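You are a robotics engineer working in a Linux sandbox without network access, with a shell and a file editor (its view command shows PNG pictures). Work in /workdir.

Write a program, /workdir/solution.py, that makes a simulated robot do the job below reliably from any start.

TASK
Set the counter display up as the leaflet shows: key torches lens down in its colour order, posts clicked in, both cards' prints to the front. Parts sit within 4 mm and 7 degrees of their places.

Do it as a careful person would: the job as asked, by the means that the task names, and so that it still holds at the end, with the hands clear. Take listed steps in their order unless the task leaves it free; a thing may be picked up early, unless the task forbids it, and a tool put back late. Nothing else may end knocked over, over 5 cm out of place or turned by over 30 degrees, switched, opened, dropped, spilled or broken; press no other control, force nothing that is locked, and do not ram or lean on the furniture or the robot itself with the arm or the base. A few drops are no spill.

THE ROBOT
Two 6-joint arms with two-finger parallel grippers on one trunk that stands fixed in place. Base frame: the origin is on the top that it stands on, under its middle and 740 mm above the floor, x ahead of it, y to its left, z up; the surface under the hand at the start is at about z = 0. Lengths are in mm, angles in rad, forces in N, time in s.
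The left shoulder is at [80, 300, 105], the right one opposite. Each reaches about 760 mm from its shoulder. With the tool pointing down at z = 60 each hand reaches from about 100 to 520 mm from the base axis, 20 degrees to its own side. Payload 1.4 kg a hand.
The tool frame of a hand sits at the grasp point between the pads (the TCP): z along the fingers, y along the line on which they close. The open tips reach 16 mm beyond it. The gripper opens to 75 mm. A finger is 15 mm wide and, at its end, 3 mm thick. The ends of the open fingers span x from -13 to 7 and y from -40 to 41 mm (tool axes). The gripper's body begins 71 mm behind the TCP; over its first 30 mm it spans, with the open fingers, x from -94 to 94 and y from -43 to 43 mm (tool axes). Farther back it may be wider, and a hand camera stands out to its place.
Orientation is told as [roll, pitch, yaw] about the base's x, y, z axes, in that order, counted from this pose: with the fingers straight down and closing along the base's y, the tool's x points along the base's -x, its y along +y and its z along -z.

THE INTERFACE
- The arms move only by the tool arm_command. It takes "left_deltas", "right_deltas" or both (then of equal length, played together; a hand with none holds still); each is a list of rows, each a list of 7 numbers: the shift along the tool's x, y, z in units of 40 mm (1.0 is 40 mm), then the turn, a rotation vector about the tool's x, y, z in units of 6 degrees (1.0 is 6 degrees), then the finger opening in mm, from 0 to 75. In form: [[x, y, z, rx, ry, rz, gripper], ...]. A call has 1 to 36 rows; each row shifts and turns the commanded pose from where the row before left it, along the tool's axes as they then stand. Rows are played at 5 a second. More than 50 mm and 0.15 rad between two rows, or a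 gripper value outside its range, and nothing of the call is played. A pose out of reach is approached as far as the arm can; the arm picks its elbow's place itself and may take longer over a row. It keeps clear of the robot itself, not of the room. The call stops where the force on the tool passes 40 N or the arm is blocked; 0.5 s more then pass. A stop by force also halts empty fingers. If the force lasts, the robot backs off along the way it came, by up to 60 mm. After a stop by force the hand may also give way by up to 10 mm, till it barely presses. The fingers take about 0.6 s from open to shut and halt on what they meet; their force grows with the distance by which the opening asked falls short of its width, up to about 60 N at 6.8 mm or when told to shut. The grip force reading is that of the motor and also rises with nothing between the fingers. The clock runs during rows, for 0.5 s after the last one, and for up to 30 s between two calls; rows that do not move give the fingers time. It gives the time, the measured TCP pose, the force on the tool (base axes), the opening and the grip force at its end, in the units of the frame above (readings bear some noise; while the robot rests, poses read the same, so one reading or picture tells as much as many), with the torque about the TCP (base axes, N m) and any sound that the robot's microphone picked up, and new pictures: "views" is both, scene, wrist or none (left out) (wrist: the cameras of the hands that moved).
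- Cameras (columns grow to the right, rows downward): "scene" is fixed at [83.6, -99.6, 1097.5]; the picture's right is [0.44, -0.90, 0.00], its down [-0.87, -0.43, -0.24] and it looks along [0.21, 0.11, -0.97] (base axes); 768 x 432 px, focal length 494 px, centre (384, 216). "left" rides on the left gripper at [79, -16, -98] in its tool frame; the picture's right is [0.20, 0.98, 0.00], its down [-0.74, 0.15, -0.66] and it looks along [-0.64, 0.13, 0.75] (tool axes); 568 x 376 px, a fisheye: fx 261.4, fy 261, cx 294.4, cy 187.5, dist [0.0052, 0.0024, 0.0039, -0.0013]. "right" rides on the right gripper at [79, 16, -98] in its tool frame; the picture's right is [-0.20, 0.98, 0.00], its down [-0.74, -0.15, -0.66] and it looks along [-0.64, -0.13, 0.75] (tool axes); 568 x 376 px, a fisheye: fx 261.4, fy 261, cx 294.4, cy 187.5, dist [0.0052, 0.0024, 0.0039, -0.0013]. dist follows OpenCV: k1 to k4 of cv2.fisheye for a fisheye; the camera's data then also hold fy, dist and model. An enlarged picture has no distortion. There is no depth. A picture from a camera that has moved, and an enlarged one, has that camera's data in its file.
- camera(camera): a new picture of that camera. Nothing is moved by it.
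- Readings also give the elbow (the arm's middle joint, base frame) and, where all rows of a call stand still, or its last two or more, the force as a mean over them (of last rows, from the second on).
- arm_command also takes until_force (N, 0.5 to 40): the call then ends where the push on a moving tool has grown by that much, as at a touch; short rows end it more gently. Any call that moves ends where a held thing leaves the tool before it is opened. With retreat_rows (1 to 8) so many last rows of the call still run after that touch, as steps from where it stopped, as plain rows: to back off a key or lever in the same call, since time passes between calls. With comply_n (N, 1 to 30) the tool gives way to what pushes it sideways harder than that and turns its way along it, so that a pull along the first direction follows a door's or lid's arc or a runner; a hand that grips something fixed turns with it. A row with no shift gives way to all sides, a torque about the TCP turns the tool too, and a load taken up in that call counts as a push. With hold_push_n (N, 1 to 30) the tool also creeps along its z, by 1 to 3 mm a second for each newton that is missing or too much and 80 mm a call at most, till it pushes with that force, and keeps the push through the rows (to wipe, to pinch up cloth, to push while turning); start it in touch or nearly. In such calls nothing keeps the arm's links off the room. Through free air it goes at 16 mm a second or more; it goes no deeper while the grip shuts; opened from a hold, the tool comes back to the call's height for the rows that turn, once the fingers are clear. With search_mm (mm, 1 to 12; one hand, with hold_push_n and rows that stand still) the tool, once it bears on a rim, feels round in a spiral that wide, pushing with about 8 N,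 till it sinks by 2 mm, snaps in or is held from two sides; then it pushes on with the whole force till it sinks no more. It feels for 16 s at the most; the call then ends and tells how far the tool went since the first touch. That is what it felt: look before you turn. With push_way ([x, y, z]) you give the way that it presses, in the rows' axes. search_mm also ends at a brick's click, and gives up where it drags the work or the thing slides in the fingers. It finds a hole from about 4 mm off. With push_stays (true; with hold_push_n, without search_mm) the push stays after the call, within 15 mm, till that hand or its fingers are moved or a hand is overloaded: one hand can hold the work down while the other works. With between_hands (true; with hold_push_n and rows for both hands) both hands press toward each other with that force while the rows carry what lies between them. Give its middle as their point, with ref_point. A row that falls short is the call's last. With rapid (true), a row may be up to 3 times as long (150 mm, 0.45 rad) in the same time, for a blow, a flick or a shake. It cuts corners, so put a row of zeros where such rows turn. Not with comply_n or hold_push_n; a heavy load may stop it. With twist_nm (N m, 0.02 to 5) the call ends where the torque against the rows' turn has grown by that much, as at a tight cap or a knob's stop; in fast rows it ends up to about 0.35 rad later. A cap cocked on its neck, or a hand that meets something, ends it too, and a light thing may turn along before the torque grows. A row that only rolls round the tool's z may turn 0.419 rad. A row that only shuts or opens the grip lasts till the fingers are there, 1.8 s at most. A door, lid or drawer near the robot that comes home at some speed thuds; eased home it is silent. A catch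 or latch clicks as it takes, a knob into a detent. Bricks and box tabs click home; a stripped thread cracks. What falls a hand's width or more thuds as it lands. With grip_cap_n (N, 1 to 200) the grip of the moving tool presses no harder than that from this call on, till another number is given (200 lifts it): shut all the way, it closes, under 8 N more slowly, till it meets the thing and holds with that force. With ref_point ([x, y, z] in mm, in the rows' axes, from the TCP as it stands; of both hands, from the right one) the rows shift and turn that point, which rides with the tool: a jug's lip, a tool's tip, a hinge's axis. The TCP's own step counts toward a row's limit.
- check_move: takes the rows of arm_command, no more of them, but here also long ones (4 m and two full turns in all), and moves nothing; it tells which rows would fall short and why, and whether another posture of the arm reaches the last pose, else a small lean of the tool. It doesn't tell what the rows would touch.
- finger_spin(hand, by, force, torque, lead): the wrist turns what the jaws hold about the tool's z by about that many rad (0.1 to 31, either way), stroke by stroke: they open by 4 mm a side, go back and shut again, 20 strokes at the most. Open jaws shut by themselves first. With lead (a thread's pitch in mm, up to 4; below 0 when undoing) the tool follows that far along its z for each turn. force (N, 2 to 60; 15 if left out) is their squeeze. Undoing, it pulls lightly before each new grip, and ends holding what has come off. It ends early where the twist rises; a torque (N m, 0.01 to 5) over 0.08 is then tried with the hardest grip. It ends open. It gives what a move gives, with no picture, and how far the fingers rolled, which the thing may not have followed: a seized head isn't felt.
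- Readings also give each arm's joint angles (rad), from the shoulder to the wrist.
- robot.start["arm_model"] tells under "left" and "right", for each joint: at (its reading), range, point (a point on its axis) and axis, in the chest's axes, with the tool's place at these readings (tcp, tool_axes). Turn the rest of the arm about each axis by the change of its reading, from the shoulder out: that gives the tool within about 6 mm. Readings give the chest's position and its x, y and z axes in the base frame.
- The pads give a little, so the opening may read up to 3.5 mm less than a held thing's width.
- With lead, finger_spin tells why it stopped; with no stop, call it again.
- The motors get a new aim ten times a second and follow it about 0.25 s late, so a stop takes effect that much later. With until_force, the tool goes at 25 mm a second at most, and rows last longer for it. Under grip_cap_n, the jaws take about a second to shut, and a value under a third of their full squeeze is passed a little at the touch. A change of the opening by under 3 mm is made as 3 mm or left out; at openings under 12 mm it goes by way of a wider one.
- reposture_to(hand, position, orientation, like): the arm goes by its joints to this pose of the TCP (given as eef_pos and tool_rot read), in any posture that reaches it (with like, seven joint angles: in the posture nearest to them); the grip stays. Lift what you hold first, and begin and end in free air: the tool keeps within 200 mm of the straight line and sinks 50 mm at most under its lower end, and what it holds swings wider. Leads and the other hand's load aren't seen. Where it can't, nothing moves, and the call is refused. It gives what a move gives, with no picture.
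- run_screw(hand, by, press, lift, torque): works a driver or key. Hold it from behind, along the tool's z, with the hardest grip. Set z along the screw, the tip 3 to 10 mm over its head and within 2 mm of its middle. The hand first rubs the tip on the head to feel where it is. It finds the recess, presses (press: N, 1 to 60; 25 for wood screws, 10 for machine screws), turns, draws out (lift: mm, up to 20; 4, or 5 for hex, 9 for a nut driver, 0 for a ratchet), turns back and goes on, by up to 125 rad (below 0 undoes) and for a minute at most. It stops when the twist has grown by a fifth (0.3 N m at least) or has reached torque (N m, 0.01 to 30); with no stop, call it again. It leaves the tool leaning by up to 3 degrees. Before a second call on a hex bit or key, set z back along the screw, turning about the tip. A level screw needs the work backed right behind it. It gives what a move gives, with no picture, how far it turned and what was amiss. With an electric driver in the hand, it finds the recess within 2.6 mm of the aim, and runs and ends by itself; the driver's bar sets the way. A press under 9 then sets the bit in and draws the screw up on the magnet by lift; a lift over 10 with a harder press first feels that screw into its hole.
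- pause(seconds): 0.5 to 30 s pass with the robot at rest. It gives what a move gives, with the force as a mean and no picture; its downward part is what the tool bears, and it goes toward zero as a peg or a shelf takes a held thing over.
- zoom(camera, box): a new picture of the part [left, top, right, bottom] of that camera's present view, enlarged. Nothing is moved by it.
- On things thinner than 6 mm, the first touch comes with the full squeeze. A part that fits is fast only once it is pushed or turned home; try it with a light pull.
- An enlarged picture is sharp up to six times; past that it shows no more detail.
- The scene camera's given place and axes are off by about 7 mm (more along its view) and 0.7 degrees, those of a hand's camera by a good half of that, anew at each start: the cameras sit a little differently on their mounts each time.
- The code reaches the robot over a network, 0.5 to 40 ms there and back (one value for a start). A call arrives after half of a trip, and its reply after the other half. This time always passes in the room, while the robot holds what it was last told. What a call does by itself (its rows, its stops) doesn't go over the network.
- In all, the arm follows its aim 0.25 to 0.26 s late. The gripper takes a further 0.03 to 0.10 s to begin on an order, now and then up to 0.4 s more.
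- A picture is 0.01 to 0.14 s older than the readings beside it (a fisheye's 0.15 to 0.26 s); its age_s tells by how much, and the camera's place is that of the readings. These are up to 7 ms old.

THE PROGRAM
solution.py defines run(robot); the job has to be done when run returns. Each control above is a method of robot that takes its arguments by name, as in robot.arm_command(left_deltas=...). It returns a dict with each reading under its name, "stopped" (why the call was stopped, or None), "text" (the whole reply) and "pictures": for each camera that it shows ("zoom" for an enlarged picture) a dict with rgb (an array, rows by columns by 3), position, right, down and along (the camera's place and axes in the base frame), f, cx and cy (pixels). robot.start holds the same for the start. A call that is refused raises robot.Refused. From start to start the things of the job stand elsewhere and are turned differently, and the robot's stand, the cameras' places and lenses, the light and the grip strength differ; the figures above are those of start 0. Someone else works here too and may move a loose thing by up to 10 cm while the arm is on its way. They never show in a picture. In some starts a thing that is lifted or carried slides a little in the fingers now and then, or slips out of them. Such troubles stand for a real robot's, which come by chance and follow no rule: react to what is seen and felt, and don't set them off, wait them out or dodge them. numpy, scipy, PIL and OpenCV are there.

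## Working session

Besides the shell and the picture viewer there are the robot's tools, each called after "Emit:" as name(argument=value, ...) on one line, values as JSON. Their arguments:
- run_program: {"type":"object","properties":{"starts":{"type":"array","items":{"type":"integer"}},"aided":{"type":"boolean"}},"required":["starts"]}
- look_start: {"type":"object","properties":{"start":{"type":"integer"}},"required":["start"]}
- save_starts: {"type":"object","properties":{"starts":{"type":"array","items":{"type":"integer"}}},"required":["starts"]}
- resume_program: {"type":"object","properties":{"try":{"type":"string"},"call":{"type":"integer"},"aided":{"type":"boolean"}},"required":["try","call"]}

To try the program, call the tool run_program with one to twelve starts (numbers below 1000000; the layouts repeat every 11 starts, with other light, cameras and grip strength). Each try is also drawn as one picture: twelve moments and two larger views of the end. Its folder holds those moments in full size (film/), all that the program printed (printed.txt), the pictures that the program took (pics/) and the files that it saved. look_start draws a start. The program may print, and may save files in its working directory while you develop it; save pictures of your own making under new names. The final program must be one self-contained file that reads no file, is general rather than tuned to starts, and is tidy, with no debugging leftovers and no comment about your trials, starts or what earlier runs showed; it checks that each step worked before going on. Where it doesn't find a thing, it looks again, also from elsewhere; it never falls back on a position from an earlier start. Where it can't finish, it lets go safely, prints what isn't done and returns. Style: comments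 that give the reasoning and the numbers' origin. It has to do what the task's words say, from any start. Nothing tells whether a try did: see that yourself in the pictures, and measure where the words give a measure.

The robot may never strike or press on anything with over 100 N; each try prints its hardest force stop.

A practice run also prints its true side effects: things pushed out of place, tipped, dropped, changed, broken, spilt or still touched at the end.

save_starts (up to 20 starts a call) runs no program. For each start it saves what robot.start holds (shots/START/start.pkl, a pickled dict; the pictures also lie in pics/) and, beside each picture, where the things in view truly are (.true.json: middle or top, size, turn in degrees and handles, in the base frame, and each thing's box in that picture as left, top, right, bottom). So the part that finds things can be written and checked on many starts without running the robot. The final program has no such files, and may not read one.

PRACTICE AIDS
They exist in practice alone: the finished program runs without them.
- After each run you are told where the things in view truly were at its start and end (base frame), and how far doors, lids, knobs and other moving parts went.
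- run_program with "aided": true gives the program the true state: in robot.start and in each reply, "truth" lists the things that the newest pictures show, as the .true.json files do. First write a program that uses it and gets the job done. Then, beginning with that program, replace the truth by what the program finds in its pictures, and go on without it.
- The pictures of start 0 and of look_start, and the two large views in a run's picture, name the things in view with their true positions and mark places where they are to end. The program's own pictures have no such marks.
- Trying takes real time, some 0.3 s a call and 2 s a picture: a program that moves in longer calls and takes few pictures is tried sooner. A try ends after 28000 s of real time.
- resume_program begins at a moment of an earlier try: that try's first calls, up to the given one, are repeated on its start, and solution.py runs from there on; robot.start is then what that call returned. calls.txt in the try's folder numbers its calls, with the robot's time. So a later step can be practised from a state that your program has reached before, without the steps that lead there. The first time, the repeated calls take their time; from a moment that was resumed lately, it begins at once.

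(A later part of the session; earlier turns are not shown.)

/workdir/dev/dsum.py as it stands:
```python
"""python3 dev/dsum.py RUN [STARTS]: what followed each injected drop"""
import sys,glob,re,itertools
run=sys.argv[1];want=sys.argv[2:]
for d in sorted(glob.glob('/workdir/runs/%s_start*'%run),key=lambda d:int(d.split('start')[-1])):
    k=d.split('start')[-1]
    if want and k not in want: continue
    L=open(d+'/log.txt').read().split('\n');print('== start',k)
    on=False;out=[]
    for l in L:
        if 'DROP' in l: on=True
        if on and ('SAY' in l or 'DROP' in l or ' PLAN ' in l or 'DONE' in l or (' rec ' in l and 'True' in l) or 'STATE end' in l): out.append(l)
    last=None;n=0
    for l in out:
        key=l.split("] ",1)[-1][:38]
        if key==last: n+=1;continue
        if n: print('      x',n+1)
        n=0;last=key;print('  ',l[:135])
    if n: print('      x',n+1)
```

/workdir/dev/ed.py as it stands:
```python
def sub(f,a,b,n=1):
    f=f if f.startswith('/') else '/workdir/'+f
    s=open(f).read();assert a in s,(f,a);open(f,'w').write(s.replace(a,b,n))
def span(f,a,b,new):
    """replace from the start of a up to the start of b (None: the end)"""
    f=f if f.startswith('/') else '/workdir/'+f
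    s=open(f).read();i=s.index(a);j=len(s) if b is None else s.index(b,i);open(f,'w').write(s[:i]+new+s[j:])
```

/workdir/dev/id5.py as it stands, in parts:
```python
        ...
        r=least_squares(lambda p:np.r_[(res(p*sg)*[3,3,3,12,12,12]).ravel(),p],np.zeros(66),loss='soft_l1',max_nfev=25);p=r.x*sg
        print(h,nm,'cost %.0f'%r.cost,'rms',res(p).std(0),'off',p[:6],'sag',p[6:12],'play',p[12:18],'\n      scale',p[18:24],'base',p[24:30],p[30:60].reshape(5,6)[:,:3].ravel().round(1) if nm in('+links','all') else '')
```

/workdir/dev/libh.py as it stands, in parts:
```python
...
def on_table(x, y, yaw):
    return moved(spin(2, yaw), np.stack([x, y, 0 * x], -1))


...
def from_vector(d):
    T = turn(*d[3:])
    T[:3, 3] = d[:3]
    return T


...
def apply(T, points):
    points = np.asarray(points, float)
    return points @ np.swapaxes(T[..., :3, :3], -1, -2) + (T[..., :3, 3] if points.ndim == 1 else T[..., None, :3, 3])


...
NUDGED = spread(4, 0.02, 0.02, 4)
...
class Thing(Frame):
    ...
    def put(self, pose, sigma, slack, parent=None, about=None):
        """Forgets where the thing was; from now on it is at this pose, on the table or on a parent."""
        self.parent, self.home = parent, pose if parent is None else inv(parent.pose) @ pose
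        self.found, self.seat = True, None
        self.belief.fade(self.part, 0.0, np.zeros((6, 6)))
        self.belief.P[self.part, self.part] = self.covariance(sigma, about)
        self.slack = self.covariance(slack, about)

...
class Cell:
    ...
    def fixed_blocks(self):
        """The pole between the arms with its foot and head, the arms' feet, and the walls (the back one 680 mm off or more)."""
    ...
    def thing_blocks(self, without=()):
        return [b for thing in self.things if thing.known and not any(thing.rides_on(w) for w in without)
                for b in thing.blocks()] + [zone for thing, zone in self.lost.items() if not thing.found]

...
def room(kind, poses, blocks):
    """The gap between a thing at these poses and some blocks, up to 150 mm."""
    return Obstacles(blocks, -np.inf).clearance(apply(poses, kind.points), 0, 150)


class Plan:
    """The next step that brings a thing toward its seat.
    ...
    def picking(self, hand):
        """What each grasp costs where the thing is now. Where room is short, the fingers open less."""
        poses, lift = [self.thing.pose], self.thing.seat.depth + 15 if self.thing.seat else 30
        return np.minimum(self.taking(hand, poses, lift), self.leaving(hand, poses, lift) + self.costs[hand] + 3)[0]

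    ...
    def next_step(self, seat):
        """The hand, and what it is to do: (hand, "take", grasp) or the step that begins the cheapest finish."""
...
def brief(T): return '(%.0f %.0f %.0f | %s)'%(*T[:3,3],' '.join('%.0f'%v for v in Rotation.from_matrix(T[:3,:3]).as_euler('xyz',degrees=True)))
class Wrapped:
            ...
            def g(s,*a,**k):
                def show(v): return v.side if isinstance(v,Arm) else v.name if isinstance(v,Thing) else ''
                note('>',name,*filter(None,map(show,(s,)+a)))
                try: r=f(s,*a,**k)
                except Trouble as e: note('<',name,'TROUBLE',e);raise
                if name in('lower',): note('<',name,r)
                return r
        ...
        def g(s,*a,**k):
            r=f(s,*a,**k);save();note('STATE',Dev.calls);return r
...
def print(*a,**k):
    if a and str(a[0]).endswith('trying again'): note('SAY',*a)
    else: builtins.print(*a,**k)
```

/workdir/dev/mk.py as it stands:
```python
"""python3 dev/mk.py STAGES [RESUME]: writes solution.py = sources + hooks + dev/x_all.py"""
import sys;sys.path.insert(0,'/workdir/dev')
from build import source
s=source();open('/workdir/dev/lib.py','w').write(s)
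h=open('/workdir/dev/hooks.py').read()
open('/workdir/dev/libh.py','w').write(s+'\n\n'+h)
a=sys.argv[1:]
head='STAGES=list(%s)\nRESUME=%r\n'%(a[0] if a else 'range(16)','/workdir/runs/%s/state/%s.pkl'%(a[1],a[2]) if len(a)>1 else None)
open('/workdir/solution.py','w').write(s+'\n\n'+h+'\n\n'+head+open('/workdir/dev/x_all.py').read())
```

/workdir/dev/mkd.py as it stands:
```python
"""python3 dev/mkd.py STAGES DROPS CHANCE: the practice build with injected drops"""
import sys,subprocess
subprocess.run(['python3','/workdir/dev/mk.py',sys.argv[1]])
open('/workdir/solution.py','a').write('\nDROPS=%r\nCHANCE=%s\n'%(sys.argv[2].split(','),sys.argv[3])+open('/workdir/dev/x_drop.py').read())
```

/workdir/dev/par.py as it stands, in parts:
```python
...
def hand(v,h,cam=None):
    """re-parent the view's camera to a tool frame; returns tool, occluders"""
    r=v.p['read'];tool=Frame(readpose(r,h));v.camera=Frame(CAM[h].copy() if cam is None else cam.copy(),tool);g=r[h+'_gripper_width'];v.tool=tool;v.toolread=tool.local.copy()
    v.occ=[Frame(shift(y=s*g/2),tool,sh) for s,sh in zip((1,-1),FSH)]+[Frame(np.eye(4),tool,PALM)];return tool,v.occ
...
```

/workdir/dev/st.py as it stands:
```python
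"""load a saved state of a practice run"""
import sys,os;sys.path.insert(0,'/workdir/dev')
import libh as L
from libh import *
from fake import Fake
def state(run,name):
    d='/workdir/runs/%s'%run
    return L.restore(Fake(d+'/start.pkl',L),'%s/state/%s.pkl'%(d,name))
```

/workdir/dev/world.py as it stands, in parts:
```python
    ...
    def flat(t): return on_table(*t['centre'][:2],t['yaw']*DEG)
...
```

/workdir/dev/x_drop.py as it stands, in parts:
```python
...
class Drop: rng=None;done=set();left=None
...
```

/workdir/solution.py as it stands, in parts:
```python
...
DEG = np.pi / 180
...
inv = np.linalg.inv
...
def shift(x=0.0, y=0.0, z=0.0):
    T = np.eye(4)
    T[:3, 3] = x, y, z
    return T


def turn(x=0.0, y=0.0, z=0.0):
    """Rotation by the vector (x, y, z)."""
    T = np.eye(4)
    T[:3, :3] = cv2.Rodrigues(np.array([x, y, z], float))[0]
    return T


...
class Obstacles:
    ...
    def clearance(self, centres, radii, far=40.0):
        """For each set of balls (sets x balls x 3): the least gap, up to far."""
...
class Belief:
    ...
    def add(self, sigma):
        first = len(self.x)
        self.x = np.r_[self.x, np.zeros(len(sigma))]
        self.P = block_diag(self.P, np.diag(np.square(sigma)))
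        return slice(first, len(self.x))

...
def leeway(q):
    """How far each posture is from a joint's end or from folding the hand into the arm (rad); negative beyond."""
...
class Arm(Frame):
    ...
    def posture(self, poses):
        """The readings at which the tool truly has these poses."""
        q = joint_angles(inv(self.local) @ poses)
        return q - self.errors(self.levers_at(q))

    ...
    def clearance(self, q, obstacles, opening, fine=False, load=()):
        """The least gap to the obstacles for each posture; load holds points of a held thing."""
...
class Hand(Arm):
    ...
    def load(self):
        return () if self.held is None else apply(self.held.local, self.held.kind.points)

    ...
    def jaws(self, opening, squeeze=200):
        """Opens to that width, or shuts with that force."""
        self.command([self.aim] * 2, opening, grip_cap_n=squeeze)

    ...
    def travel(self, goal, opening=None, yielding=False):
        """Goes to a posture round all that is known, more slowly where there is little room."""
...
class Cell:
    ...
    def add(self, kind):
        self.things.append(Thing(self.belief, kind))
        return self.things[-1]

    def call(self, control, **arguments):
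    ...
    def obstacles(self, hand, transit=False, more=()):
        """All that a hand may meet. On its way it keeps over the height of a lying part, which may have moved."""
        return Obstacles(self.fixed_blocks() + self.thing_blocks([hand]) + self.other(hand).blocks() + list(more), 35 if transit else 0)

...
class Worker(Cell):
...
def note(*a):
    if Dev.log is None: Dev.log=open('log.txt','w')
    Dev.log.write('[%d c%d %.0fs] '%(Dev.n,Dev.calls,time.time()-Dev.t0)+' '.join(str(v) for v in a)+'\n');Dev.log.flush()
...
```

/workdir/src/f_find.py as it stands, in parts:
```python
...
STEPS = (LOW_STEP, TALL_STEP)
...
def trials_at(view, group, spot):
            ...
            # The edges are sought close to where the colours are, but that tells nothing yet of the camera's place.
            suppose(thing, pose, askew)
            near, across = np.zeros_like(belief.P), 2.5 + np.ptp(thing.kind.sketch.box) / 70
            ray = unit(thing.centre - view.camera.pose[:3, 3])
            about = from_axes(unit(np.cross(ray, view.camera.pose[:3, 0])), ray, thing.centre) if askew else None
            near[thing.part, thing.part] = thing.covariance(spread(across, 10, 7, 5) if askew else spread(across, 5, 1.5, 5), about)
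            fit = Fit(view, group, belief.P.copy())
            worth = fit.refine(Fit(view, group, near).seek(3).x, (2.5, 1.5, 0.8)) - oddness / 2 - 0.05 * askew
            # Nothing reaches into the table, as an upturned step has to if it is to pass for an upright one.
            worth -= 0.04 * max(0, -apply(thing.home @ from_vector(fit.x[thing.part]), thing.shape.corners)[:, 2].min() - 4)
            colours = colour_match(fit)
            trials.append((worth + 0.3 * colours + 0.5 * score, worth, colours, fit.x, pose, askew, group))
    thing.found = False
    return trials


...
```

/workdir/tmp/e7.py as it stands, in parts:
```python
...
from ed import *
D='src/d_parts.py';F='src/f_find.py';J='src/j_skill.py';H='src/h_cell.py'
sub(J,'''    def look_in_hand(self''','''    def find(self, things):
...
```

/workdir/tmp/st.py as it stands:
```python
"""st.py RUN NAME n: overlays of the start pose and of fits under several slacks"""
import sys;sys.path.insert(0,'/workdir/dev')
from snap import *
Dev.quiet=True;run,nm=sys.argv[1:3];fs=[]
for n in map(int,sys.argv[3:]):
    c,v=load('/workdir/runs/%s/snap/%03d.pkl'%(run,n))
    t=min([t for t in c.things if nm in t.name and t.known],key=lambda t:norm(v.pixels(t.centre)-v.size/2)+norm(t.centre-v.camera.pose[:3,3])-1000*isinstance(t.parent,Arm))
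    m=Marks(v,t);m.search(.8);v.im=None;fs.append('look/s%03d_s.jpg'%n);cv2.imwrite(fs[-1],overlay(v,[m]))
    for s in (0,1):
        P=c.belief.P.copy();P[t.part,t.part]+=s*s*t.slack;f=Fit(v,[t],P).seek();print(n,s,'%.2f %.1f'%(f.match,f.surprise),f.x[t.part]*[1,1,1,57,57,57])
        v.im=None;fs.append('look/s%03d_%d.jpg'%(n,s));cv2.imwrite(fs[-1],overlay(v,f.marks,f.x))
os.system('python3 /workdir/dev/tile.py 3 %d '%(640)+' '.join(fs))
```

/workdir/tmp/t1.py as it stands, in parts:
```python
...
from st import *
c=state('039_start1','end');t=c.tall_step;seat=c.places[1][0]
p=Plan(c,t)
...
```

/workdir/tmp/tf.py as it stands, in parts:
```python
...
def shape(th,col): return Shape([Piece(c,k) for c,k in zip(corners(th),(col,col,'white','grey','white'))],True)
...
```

```bash
cd /workdir; python3 - <<'E'
import sys;sys.path.insert(0,'dev')
from ed import sub
f='src/f_find.py'
sub(f,'''            # Nothing reaches into the table, as an upturned step has to if it is to pass for an upright one.
            worth -= 0.04 * max(0, -apply(thing.home @ from_vector(fit.x[thing.part]), thing.shape.corners)[:, 2].min() - 4)
''','''            # Nothing reaches into the table. An upturned step has only its outline, which an upright one meets too.
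            worth -= 0.04 * max(0, -apply(thing.home @ from_vector(fit.x[thing.part]), thing.shape.corners)[:, 2].min() - 4)
            worth -= 0.1 * (thing.kind in STEPS and flat[2, 2] < -0.9)
''')
E
python3 dev/mk.py
cat > tmp/t5.py <<'E'
import sys;sys.path.insert(0,'dev')
from st import *
import time
c=state('039_start1','end');rng=np.random.default_rng(int(sys.argv[1]))
L.note=lambda *a:None
for name in sys.argv[2:]:
  t=c.tall_step if name=='tall' else c.low_step;seat=c.places[1 if name=='tall' else 0][0]
  if name=='low': c.tall_step.put(on_table(200,-480,1.5),NUDGED,NUDGED)
  for k in range(14):
    while True:
        r=rng.integers(1,4);T=on_table(rng.uniform(150,480),rng.uniform(-520,-150),rng.uniform(0,6.28))@t.kind.rests[r]
        if room(t.kind,T[None],c.fixed_blocks()+c.thing_blocks([t]))[0]>2: break
    t.put(T,NUDGED,NUDGED);t0=time.time()
    try:
        p=Plan(c,t);h,step,g=p.next_step(seat);i=[j for j,x in enumerate(p.grasps) if x is g][0]
        print(name,brief(T),h.side,'cost %.0f'%p.cost,brief(g[0]),g[1],p.steps[h][i][0],'%.0fs'%(time.time()-t0),flush=True)
    except Trouble as e: print(name,brief(T),e,[np.isfinite(p.picking(h)).sum() for h in c.hands.values()],'%.0fs'%(time.time()-t0),flush=True)
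E
(python3 tmp/t5.py 1 tall > tmp/a.txt 2>&1 & python3 tmp/t5.py 2 low > tmp/b.txt 2>&1; wait); cat tmp/a.txt tmp/b.txt
```

```text
tall (464 -467 20 | -90 0 -19) right cost 7 (-72 -10 53 | 180 48 -90) 34 set in 1s
tall (253 -363 20 | -90 0 -62) right cost 9 (21 -22 24 | 90 0 168) 47 hand over 8s
tall (331 -510 20 | 90 0 -89) right cost 4 (-24 9 49 | 180 -54 -90) 34 set in 1s
tall (328 -398 20 | -90 0 -76) right cost 9 (21 -22 24 | 90 0 168) 47 hand over 4s
tall (300 -470 20 | 90 0 145) right cost 5 (24 10 53 | 180 48 90) 34 set in 1s
tall (217 -423 20 | 90 0 -90) right cost 7 (72 10 53 | 180 48 90) 34 set in 1s
tall (389 -320 20 | 90 0 100) right cost 9 (29 21 24 | 90 0 -24) 47 hand over 5s
tall (171 -283 47 | 180 0 -53) right cost 16 (0 0 8 | 0 15 180) 40 hand over 20s
tall (415 -449 47 | 180 0 29) right cost 8 (-6 0 10 | 0 -36 180) 40 hand over 4s
tall (240 -517 47 | 180 0 -128) right cost 8 (-3 0 8 | 0 -12 180) 40 hand over 4s
tall (426 -416 20 | 90 0 77) right cost 10 (27 22 24 | 90 0 -12) 47 hand over 5s
tall (345 -511 20 | 90 0 -118) right cost 4 (-24 9 49 | 180 -54 -90) 34 set in 1s
tall (274 -403 47 | 180 0 -111) right cost 8 (5 0 9 | 0 -24 0) 40 hand over 3s
tall (281 -518 47 | 180 0 94) right cost 9 (7 0 12 | 0 -48 0) 40 hand over 2s
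low (241 -277 23 | -180 0 -158) right cost 12 (-0 0 -4 | 0 15 0) 40 hand over 4s
low (200 -360 20 | 90 0 -119) right cost 9 (-27 22 12 | -90 0 -168) 23 hand over 4s
low (455 -346 20 | -90 0 -110) right cost 9 (-21 -22 12 | -90 0 12) 23 hand over 5s
low (323 -440 23 | 180 0 36) right cost 9 (-3 0 -4 | 0 -12 180) 40 hand over 4s
low (382 -351 20 | -90 0 -37) right cost 9 (21 -22 12 | 90 0 168) 23 hand over 4s
low (426 -378 20 | 90 0 -10) right cost 6 (-24 10 29 | 180 48 90) 34 set in 1s
low (403 -369 23 | 180 0 71) right cost 8 (3 0 -4 | 0 -12 0) 40 hand over 4s
low (354 -333 20 | -90 0 -13) right cost 9 (21 -22 12 | 90 0 168) 23 hand over 4s
low (377 -315 20 | -90 0 15) right cost 9 (21 -22 12 | 90 0 168) 23 hand over 4s
low (271 -326 20 | -90 0 2) right cost 9 (21 -22 12 | 90 0 168) 23 hand over 7s
low (352 -414 20 | 90 0 -33) right cost 4 (24 8 27 | 180 -42 -90) 34 set in 1s
low (404 -496 23 | -180 0 66) right cost 9 (3 0 -4 | 0 -12 0) 40 hand over 4s
low (412 -500 20 | -90 0 -9) right cost 4 (-24 -8 27 | 180 -42 90) 34 set in 1s
low (277 -355 20 | -90 0 -70) right cost 9 (21 -22 12 | 90 0 168) 23 hand over 8s
```

```bash
cd /workdir; cat >> dev/x_drop.py <<'E'
_take=Worker.take
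TIPPED=set()
def _take2(s,hand,thing,grasp):
    if not(globals().get('TIP_OVER') and thing.name in DROPS and thing not in TIPPED): return _take(s,hand,thing,grasp)
    TIPPED.add(thing);Drop.done.add(thing);_take(s,hand,thing,grasp);r=Drop.rng;n=3000
    roll=r.choice((-1,1))*r.uniform(55,100)*DEG
    P=np.array([on_table(r.uniform(150,480),r.uniform(-500,-100),r.uniform(0,6.28))@shift(z=r.uniform(60,120))@turn(x=roll) for _ in range(n)])
    q=hand.posture(P@inv(thing.local));k=np.flatnonzero(leeway(q)>.1)
    k=k[hand.clearance(q[k],s.obstacles(hand),40,load=hand.load())>12]
    if not len(k): note('DROP none');return
    hand.travel(q[k[0]]);note('DROP',thing.name,brief(thing.pose))
    s.call('arm_command',**{hand.side+'_deltas':[[0,0,0,0,0,0,70.]]*3+[[0,0,-.8,0,0,0,70.]]*0});hand.jaws(0);note('DROP did not leave')
Worker.take=_take2
E
python3 dev/mkd.py "(0,1)" "low step,tall step" 1; echo "LIMIT=2000;TIP_OVER=1" >> solution.py; python3 -c "import runpy;runpy.run_path('solution.py')" && echo ok
```

```text
ok
```

Emit:
run_program(starts=[11,12,13,14,16,17,18,21], aided=true)

```text
start 11: the program ran to its end; ended at 435 s after 272 calls; force stops 0; side effects: none; picture: runs/040_start11/film.png
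truly, at the start (base frame, mm): display base middle [355.0, -84.0, 15.0], turned 93.0 degrees; low step middle [602.0, -240.0, 12.0], turned 94.0 degrees; key torch middle [373.0, 182.0, 11.0], turned 66.0 degrees; key torch middle [186.0, 28.0, 11.0], turned 61.0 degrees; key torch middle [480.0, 201.0, 11.0], turned 98.0 degrees; key torch middle [259.0, 244.0, 11.0], turned 87.0 degrees; tall step middle [206.0, -347.0, 24.0], turned -81.0 degrees; key torch middle [262.0, 103.0, 11.0], turned 89.0 degrees; key torch middle [394.0, 289.0, 11.0], turned 69.0 degrees; key torch middle [233.0, 332.0, 11.0], turned 88.0 degrees; key torch middle [408.0, 95.0, 11.0], turned 95.0 degrees; post cap middle [479.0, -34.0, 8.0], turned -23.0 degrees; post cap middle [181.0, 134.0, 8.0], turned -72.0 degrees; header card middle [466.0, -356.0, 36.0], turned -82.0 degrees; price card middle [415.0, -363.0, 23.0], turned -82.0 degrees; display post middle [401.0, -264.0, 84.0], turned -82.0 degrees
truly, at the end (base frame, mm): display base middle [309.0, -96.0, 15.0], turned 15.0 degrees; low step middle [316.0, -124.0, 22.0], turned -165.0 degrees; key torch middle [373.0, 182.0, 11.0], turned 66.0 degrees; key torch middle [186.0, 28.0, 11.0], turned 61.0 degrees; key torch middle [480.0, 201.0, 11.0], turned 98.0 degrees; key torch middle [259.0, 244.0, 11.0], turned 87.0 degrees; tall step middle [304.0, -76.0, 34.0], turned 15.0 degrees; key torch middle [262.0, 103.0, 11.0], turned 89.0 degrees; key torch middle [394.0, 289.0, 11.0], turned 69.0 degrees; key torch middle [233.0, 332.0, 11.0], turned 88.0 degrees; key torch middle [408.0, 95.0, 11.0], turned 95.0 degrees; post cap middle [479.0, -34.0, 8.0], turned -23.0 degrees; post cap middle [181.0, 134.0, 8.0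], turned -72.0 degrees; header card middle [466.0, -356.0, 36.0], turned -82.0 degrees; price card middle [415.0, -363.0, 23.0], turned -82.0 degrees; display post middle [401.0, -264.0, 84.0], turned -82.0 degrees
Not in place: green torch, purple torch, red torch, yellow torch, red torch, yellow torch, green torch, purple torch, post, post, header card, cap, cap, price card
real 609 s; misses 0.5/0 0.5/0

start 12: the program ran to its end; ended at 273 s after 183 calls; force stops 0; side effects: none; picture: runs/040_start12/film.png
truly, at the start (base frame, mm): display base middle [362.0, -108.0, 15.0], turned 4.0 degrees; low step middle [107.0, -107.0, 12.0], turned -86.0 degrees; key torch middle [478.0, 150.0, 11.0], turned 90.0 degrees; key torch middle [186.0, 78.0, 11.0], turned 93.0 degrees; key torch middle [406.0, 331.0, 11.0], turned 71.0 degrees; key torch middle [195.0, 231.0, 11.0], turned 60.0 degrees; tall step middle [220.0, -460.0, 24.0], turned -103.0 degrees; key torch middle [290.0, 183.0, 11.0], turned 69.0 degrees; key torch middle [414.0, 254.0, 11.0], turned 75.0 degrees; key torch middle [299.0, 342.0, 11.0], turned 35.0 degrees; key torch middle [485.0, 37.0, 11.0], turned 107.0 degrees; post cap middle [480.0, 284.0, 8.0], turned 47.0 degrees; post cap middle [311.0, 57.0, 8.0], turned -121.0 degrees; header card middle [586.0, -257.0, 36.0], turned -92.0 degrees; price card middle [534.0, -256.0, 23.0], turned -92.0 degrees; display post middle [537.0, -156.0, 84.0], turned -92.0 degrees
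truly, at the end (base frame, mm): display base middle [328.0, -136.0, 15.0], turned 0.0 degrees; low step middle [328.0, -165.0, 22.0], turned 0.0 degrees; key torch middle [478.0, 150.0, 11.0], turned 90.0 degrees; key torch middle [186.0, 78.0, 11.0], turned 93.0 degrees; key torch middle [406.0, 331.0, 11.0], turned 71.0 degrees; key torch middle [195.0, 231.0, 11.0], turned 60.0 degrees; tall step middle [329.0, -115.0, 34.0], turned 0.0 degrees; key torch middle [290.0, 183.0, 11.0], turned 69.0 degrees; key torch middle [414.0, 254.0, 11.0], turned 75.0 degrees; key torch middle [299.0, 342.0, 11.0], turned 35.0 degrees; key torch middle [485.0, 37.0, 11.0], turned 107.0 degrees; post cap middle [480.0, 284.0, 8.0], turned 47.0 degrees; post cap middle [311.0, 57.0, 8.0], turned -121.0 degrees; header card middle [586.0, -257.0, 36.0], turned -92.0 degrees; price card middle [534.0, -256.0, 23.0], turned -92.0 degrees; display post middle [537.0, -156.0, 84.0], turned -92.0 degrees
Not in place: green torch, purple torch, red torch, yellow torch, red torch, yellow torch, green torch, purple torch, post, post, header card, cap, cap, price card
real 410 s; misses 0.5/0 0.4/0

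start 13: the program ran to its end; ended at 301 s after 203 calls; force stops 0; side effects: none; picture: runs/040_start13/film.png
truly, at the start (base frame, mm): display base middle [269.0, -273.0, 15.0], turned -12.0 degrees; low step middle [99.0, -493.0, 12.0], turned -46.0 degrees; key torch middle [418.0, -14.0, 11.0], turned 77.0 degrees; key torch middle [280.0, -130.0, 11.0], turned 101.0 degrees; key torch middle [384.0, 110.0, 11.0], turned 71.0 degrees; key torch middle [254.0, 39.0, 11.0], turned 77.0 degrees; tall step middle [432.0, -525.0, 24.0], turned -66.0 degrees; key torch middle [157.0, -66.0, 11.0], turned 98.0 degrees; key torch middle [407.0, 47.0, 11.0], turned 81.0 degrees; key torch middle [206.0, 118.0, 11.0], turned 95.0 degrees; key torch middle [385.0, -117.0, 11.0], turned 108.0 degrees; post cap middle [301.0, 196.0, 8.0], turned 16.0 degrees; post cap middle [452.0, 111.0, 8.0], turned 66.0 degrees; header card middle [581.0, -475.0, 36.0], turned -93.0 degrees; price card middle [529.0, -472.0, 23.0], turned -93.0 degrees; display post middle [534.0, -372.0, 84.0], turned -93.0 degrees
truly, at the end (base frame, mm): display base middle [314.0, -289.0, 15.0], turned 2.0 degrees; low step middle [316.0, -319.0, 22.0], turned 2.0 degrees; key torch middle [418.0, -14.0, 11.0], turned 77.0 degrees; key torch middle [280.0, -130.0, 11.0], turned 101.0 degrees; key torch middle [384.0, 110.0, 11.0], turned 71.0 degrees; key torch middle [254.0, 39.0, 11.0], turned 77.0 degrees; tall step middle [313.0, -269.0, 34.0], turned 2.0 degrees; key torch middle [157.0, -66.0, 11.0], turned 98.0 degrees; key torch middle [407.0, 47.0, 11.0], turned 81.0 degrees; key torch middle [385.0, -117.0, 11.0], turned 108.0 degrees; post cap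 middle [301.0, 196.0, 8.0], turned 16.0 degrees; post cap middle [452.0, 111.0, 8.0], turned 66.0 degrees; header card middle [581.0, -475.0, 36.0], turned -93.0 degrees; price card middle [529.0, -472.0, 23.0], turned -93.0 degrees; display post middle [534.0, -372.0, 84.0], turned -93.0 degrees; display post middle [524.0, -572.0, 84.0], turned -93.0 degrees
Not in place: green torch, purple torch, red torch, yellow torch, red torch, yellow torch, green torch, purple torch, post, post, header card, cap, cap, price card
real 440 s; misses 0.5/0 0.6/0

start 14: the program ran to its end; ended at 326 s after 225 calls; force stops 0; side effects: none; picture: runs/040_start14/film.png
truly, at the start (base frame, mm): display base middle [278.0, -273.0, 15.0], turned -54.0 degrees; low step middle [569.0, -508.0, 12.0], turned 91.0 degrees; key torch middle [384.0, -24.0, 11.0], turned 74.0 degrees; key torch middle [284.0, -87.0, 11.0], turned 84.0 degrees; key torch middle [469.0, 136.0, 11.0], turned 32.0 degrees; key torch middle [164.0, 26.0, 11.0], turned 69.0 degrees; tall step middle [171.0, -471.0, 24.0], turned -178.0 degrees; key torch middle [283.0, 18.0, 11.0], turned 61.0 degrees; key torch middle [469.0, -29.0, 11.0], turned 89.0 degrees; key torch middle [335.0, 132.0, 11.0], turned 47.0 degrees; key torch middle [406.0, -95.0, 11.0], turned 84.0 degrees; post cap middle [100.0, -105.0, 8.0], turned 120.0 degrees; post cap middle [483.0, -137.0, 8.0], turned -82.0 degrees; header card middle [463.0, -568.0, 36.0], turned -94.0 degrees; price card middle [411.0, -564.0, 23.0], turned -94.0 degrees; display post middle [418.0, -465.0, 84.0], turned -94.0 degrees
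truly, at the end (base frame, mm): display base middle [338.0, -271.0, 15.0], turned -18.0 degrees; low step middle [328.0, -299.0, 22.0], turned -18.0 degrees; key torch middle [384.0, -24.0, 11.0], turned 74.0 degrees; key torch middle [284.0, -87.0, 11.0], turned 84.0 degrees; key torch middle [469.0, 136.0, 11.0], turned 32.0 degrees; key torch middle [164.0, 26.0, 11.0], turned 69.0 degrees; tall step middle [344.0, -251.0, 34.0], turned 162.0 degrees; key torch middle [283.0, 18.0, 11.0], turned 61.0 degrees; key torch middle [469.0, -29.0, 11.0], turned 89.0 degrees; key torch middle [335.0, 132.0, 11.0], turned 47.0 degrees; key torch middle [406.0, -95.0, 11.0], turned 84.0 degrees; post cap middle [100.0, -105.0, 8.0], turned 120.0 degrees; post cap middle [483.0, -137.0, 8.0], turned -82.0 degrees; header card middle [463.0, -568.0, 36.0], turned -94.0 degrees; price card middle [411.0, -564.0, 23.0], turned -94.0 degrees; display post middle [418.0, -465.0, 84.0], turned -94.0 degrees
Not in place: green torch, purple torch, red torch, yellow torch, red torch, yellow torch, green torch, purple torch, post, post, header card, cap, cap, price card
real 465 s; misses 0.4/0 0.2/0

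start 16: the program ran to its end; ended at 404 s after 273 calls; force stops 0; side effects: none; picture: runs/040_start16/film.png
truly, at the start (base frame, mm): display base middle [261.0, -278.0, 15.0], turned -126.0 degrees; low step middle [145.0, -503.0, 12.0], turned -33.0 degrees; key torch middle [413.0, -17.0, 11.0], turned 75.0 degrees; key torch middle [303.0, -100.0, 11.0], turned 79.0 degrees; key torch middle [411.0, 154.0, 11.0], turned 48.0 degrees; key torch middle [285.0, 48.0, 11.0], turned 81.0 degrees; tall step middle [347.0, -541.0, 24.0], turned -97.0 degrees; key torch middle [291.0, -27.0, 11.0], turned 76.0 degrees; key torch middle [372.0, 81.0, 11.0], turned 79.0 degrees; key torch middle [187.0, 67.0, 11.0], turned 61.0 degrees; key torch middle [399.0, -101.0, 11.0], turned 74.0 degrees; post cap middle [440.0, -253.0, 8.0], turned -86.0 degrees; post cap middle [122.0, -89.0, 8.0], turned 95.0 degrees; header card middle [534.0, -541.0, 36.0], turned -61.0 degrees; price card middle [488.0, -566.0, 23.0], turned -61.0 degrees; display post middle [440.0, -478.0, 84.0], turned -61.0 degrees
truly, at the end (base frame, mm): display base middle [321.0, -249.0, 15.0], turned -11.0 degrees; low step middle [314.0, -278.0, 22.0], turned -11.0 degrees; key torch middle [413.0, -17.0, 11.0], turned 75.0 degrees; key torch middle [165.0, -20.0, 11.0], turned 52.0 degrees; key torch middle [411.0, 154.0, 11.0], turned 48.0 degrees; key torch middle [285.0, 48.0, 11.0], turned 81.0 degrees; tall step middle [326.0, -228.0, 34.0], turned -11.0 degrees; key torch middle [291.0, -27.0, 11.0], turned 76.0 degrees; key torch middle [372.0, 81.0, 11.0], turned 79.0 degrees; key torch middle [187.0, 67.0, 11.0], turned 61.0 degrees; key torch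 middle [399.0, -101.0, 11.0], turned 74.0 degrees; post cap middle [264.0, -468.0, 8.0], turned -68.0 degrees; post cap middle [122.0, -89.0, 8.0], turned 95.0 degrees; header card middle [534.0, -541.0, 36.0], turned -61.0 degrees; price card middle [488.0, -566.0, 23.0], turned -61.0 degrees; display post middle [440.0, -478.0, 84.0], turned -61.0 degrees
Not in place: green torch, purple torch, red torch, yellow torch, red torch, yellow torch, green torch, purple torch, post, post, header card, cap, cap, price card
real 516 s; misses 0.6/0 0.4/0

start 17: the program ran to its end; ended at 297 s after 202 calls; force stops 0; side effects: none; picture: runs/040_start17/film.png
truly, at the start (base frame, mm): display base middle [358.0, -270.0, 15.0], turned 164.0 degrees; low step middle [138.0, -498.0, 12.0], turned 130.0 degrees; key torch middle [369.0, -13.0, 11.0], turned 83.0 degrees; key torch middle [281.0, -110.0, 11.0], turned 71.0 degrees; key torch middle [408.0, 148.0, 11.0], turned 96.0 degrees; key torch middle [225.0, 41.0, 11.0], turned 81.0 degrees; tall step middle [349.0, -521.0, 24.0], turned 68.0 degrees; key torch middle [264.0, -33.0, 11.0], turned 84.0 degrees; key torch middle [468.0, 13.0, 11.0], turned 98.0 degrees; key torch middle [337.0, 68.0, 11.0], turned 74.0 degrees; key torch middle [385.0, -118.0, 11.0], turned 102.0 degrees; post cap middle [129.0, -225.0, 8.0], turned 156.0 degrees; post cap middle [383.0, 246.0, 8.0], turned 77.0 degrees; header card middle [539.0, -538.0, 36.0], turned -103.0 degrees; price card middle [489.0, -526.0, 23.0], turned -103.0 degrees; display post middle [512.0, -429.0, 84.0], turned -103.0 degrees
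truly, at the end (base frame, mm): display base middle [355.0, -285.0, 15.0], turned -165.0 degrees; low step middle [348.0, -257.0, 22.0], turned 15.0 degrees; key torch middle [369.0, -13.0, 11.0], turned 83.0 degrees; key torch middle [281.0, -110.0, 11.0], turned 71.0 degrees; key torch middle [408.0, 148.0, 11.0], turned 96.0 degrees; key torch middle [225.0, 41.0, 11.0], turned 81.0 degrees; tall step middle [360.0, -306.0, 34.0], turned 15.0 degrees; key torch middle [264.0, -33.0, 11.0], turned 84.0 degrees; key torch middle [468.0, 13.0, 11.0], turned 98.0 degrees; key torch middle [337.0, 68.0, 11.0], turned 74.0 degrees; key torch middle [385.0, -118.0, 11.0], turned 102.0 degrees; post cap middle [129.0, -225.0, 8.0], turned 156.0 degrees; post cap middle [383.0, 246.0, 8.0], turned 77.0 degrees; header card middle [539.0, -538.0, 36.0], turned -103.0 degrees; price card middle [489.0, -526.0, 23.0], turned -103.0 degrees; display post middle [512.0, -429.0, 84.0], turned -103.0 degrees
Not in place: green torch, purple torch, red torch, yellow torch, red torch, yellow torch, green torch, purple torch, post, post, header card, cap, cap, price card
real 420 s; misses 0.3/0 0.6/0

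start 18: the program ran to its end; ended at 335 s after 245 calls; force stops 0; side effects: none; picture: runs/040_start18/film.png
truly, at the start (base frame, mm): display base middle [270.0, -238.0, 15.0], turned -92.0 degrees; low step middle [29.0, -484.0, 12.0], turned -54.0 degrees; key torch middle [421.0, -8.0, 11.0], turned 89.0 degrees; key torch middle [123.0, -103.0, 11.0], turned 96.0 degrees; key torch middle [422.0, 186.0, 11.0], turned 89.0 degrees; key torch middle [127.0, 22.0, 11.0], turned 112.0 degrees; tall step middle [275.0, -489.0, 24.0], turned -68.0 degrees; key torch middle [240.0, 1.0, 11.0], turned 89.0 degrees; key torch middle [328.0, 139.0, 11.0], turned 46.0 degrees; key torch middle [165.0, 196.0, 11.0], turned 96.0 degrees; key torch middle [327.0, -55.0, 11.0], turned 54.0 degrees; post cap middle [437.0, 74.0, 8.0], turned 68.0 degrees; post cap middle [451.0, -163.0, 8.0], turned 35.0 degrees; header card middle [480.0, -438.0, 36.0], turned -116.0 degrees; price card middle [432.0, -414.0, 23.0], turned -116.0 degrees; display post middle [477.0, -325.0, 84.0], turned -116.0 degrees
truly, at the end (base frame, mm): display base middle [302.0, -262.0, 15.0], turned -24.0 degrees; low step middle [290.0, -288.0, 22.0], turned -24.0 degrees; key torch middle [421.0, -8.0, 11.0], turned 89.0 degrees; key torch middle [123.0, -103.0, 11.0], turned 96.0 degrees; key torch middle [422.0, 186.0, 11.0], turned 89.0 degrees; tall step middle [311.0, -243.0, 34.0], turned -24.0 degrees; key torch middle [240.0, 1.0, 11.0], turned 89.0 degrees; key torch middle [328.0, 139.0, 11.0], turned 46.0 degrees; key torch middle [165.0, 196.0, 11.0], turned 96.0 degrees; key torch middle [327.0, -55.0, 11.0], turned 54.0 degrees; post cap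 middle [437.0, 74.0, 8.0], turned 68.0 degrees; post cap middle [451.0, -163.0, 8.0], turned 35.0 degrees; header card middle [480.0, -438.0, 36.0], turned -116.0 degrees; price card middle [434.0, -415.0, 23.0], turned -116.0 degrees; display post middle [478.0, -325.0, 84.0], turned -116.0 degrees; display post middle [390.0, -505.0, 84.0], turned -116.0 degrees
Not in place: green torch, purple torch, red torch, yellow torch, red torch, yellow torch, green torch, purple torch, post, post, header card, cap, cap, price card
real 478 s; misses 0.3/0 0.3/0

start 21: the program ran to its end; ended at 354 s after 248 calls; force stops 0; side effects: none; picture: runs/040_start21/film.png
truly, at the start (base frame, mm): display base middle [340.0, -273.0, 15.0], turned 27.0 degrees; low step middle [80.0, -477.0, 12.0], turned 159.0 degrees; key torch middle [389.0, -13.0, 11.0], turned 79.0 degrees; key torch middle [265.0, -100.0, 11.0], turned 69.0 degrees; key torch middle [413.0, 156.0, 11.0], turned 100.0 degrees; key torch middle [287.0, 39.0, 11.0], turned 77.0 degrees; tall step middle [355.0, -537.0, 24.0], turned -116.0 degrees; key torch middle [269.0, -25.0, 11.0], turned 73.0 degrees; key torch middle [447.0, 64.0, 11.0], turned 77.0 degrees; key torch middle [280.0, 107.0, 11.0], turned 77.0 degrees; key torch middle [401.0, -106.0, 11.0], turned 89.0 degrees; post cap middle [151.0, 85.0, 8.0], turned 50.0 degrees; post cap middle [153.0, -76.0, 8.0], turned 133.0 degrees; header card middle [610.0, -525.0, 36.0], turned -109.0 degrees; price card middle [561.0, -508.0, 23.0], turned -109.0 degrees; display post middle [593.0, -414.0, 84.0], turned -109.0 degrees
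truly, at the end (base frame, mm): display base middle [374.0, -295.0, 15.0], turned -19.0 degrees; low step middle [364.0, -321.0, 22.0], turned -19.0 degrees; key torch middle [389.0, -13.0, 11.0], turned 79.0 degrees; key torch middle [265.0, -100.0, 11.0], turned 69.0 degrees; key torch middle [413.0, 156.0, 11.0], turned 100.0 degrees; key torch middle [287.0, 39.0, 11.0], turned 77.0 degrees; tall step middle [381.0, -275.0, 34.0], turned -19.0 degrees; key torch middle [266.0, -23.0, 11.0], turned 94.0 degrees; key torch middle [447.0, 64.0, 11.0], turned 77.0 degrees; key torch middle [280.0, 107.0, 11.0], turned 77.0 degrees; key torch middle [401.0, -106.0, 11.0], turned 89.0 degrees; post cap middle [153.0, -76.0, 8.0], turned 133.0 degrees; header card middle [610.0, -525.0, 36.0], turned -109.0 degrees; price card middle [561.0, -508.0, 23.0], turned -109.0 degrees; display post middle [593.0, -414.0, 84.0], turned -109.0 degrees; display post middle [529.0, -603.0, 84.0], turned -109.0 degrees
Not in place: green torch, purple torch, red torch, yellow torch, red torch, yellow torch, green torch, purple torch, post, post, header card, cap, cap, price card
real 503 s; misses 0.6/0 0.1/0
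```

```bash
cd /workdir; python3 dev/dsum.py 040 | grep -v "PLAN\|has left\|DONE" | cut -c1-125 | head -70
```

```text
== start 11
   [62 c101 221s] DROP none
   [73 c136 278s] DROP tall step (267 -114 84 | 55 0 -48)
   [94 c166 397s]   rec left tall step [ 295. -154.   24.] True match 0.93 colour 0.70 (260 -108 67 | 175 13 122)
   [95 c168 424s] SAY no grasp brings the tall step to its place; trying again
   [100 c185 459s] SAY the tall step is not where it was; trying again
   [107 c208 506s] SAY the tall step is not where it was; trying again
   [109 c212 516s] SAY the tall step is not where it was; trying again
   [121 c233 567s]   rec right tall step [142. 179.  20.] True match 0.92 colour 0.86 (129 156 -0 | -0 -0 60)
== start 12
   [60 c100 224s] DROP none
   [71 c127 285s] DROP tall step (448 -407 57 | 78 -1 -131)
   [86 c150 352s]   rec right tall step [ 467. -426.   24.] True match 0.90 colour 0.94 (464 -424 3 | -3 -1 63)
== start 13
   [102 c181 406s] DROP tall step (475 -404 73 | -79 -0 95)
   [102 c183 408s] DROP did not leave
== start 14
   [70 c118 276s] DROP low step (373 -328 97 | 86 0 -178)
   [80 c134 303s]   rec right low step [ 384. -366.   12.] True match 0.84 colour 0.96 (371 -362 14 | 23 -5 14)
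   [95 c176 386s] DROP tall step (415 -287 98 | 66 0 -43)
   [105 c192 425s]   rec right tall step [ 452. -281.   24.] True match 0.86 colour 0.95 (432 -280 14 | -1 0 136)
== start 16
   [72 c143 307s] DROP low step (306 -238 74 | -57 -0 23)
   [82 c159 347s]   rec left low step [ 324. -278.   12.] True match 0.85 colour 0.97 (317 -248 14 | -1 -0 23)
   [97 c206 425s] DROP tall step (269 -490 81 | -72 -1 90)
   [107 c222 442s]   rec right tall step [ 322. -500.   20.] True match 0.72 colour 0.95 (303 -488 20 | 90 0 64)
== start 17
   [58 c96 233s] DROP low step (399 -247 78 | -55 -0 11)
   [68 c112 261s]   rec right low step [ 416. -260.   12.] True match 0.89 colour 0.94 (402 -265 15 | -0 0 12)
   [83 c156 322s] DROP tall step (426 -401 99 | 62 -1 -146)
   [93 c172 355s]   rec right tall step [ 402. -388.   20.] True match 0.86 colour 0.67 (412 -409 20 | 90 -0 -155)
== start 18
   [78 c125 287s] DROP low step (280 -459 98 | 67 0 169)
   [95 c151 348s]   rec right low step [ 307. -440.   12.] True match 0.89 colour 0.96 (304 -437 35 | 6 -18 167)
   [110 c196 420s] DROP tall step (239 -495 95 | -54 -0 53)
   [119 c211 439s]   rec right tall step [ 240. -482.   24.] True match 0.93 colour 0.87 (238 -483 -0 | -0 -0 52)
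== start 21
   [75 c124 279s] DROP none
   [86 c162 338s] DROP tall step (461 -365 66 | 59 0 -30)
   [96 c178 394s]   rec right tall step [ 528. -342.   20.] True match 0.94 colour 0.96 (486 -351 31 | 81 -7 136)
   [103 c206 438s] SAY the fingers shut to 39 mm on the tall step, not to 34 mm; trying again
```

```bash
cd /workdir; cp -r src keep/src_w15b; python3 dev/mkd.py "(0,1,10,11,12,15)" "header card,price card,post" 1; echo "LIMIT=3000" >> solution.py; python3 -c "import runpy;runpy.run_path('solution.py')" && echo ok
```

```text
ok
```

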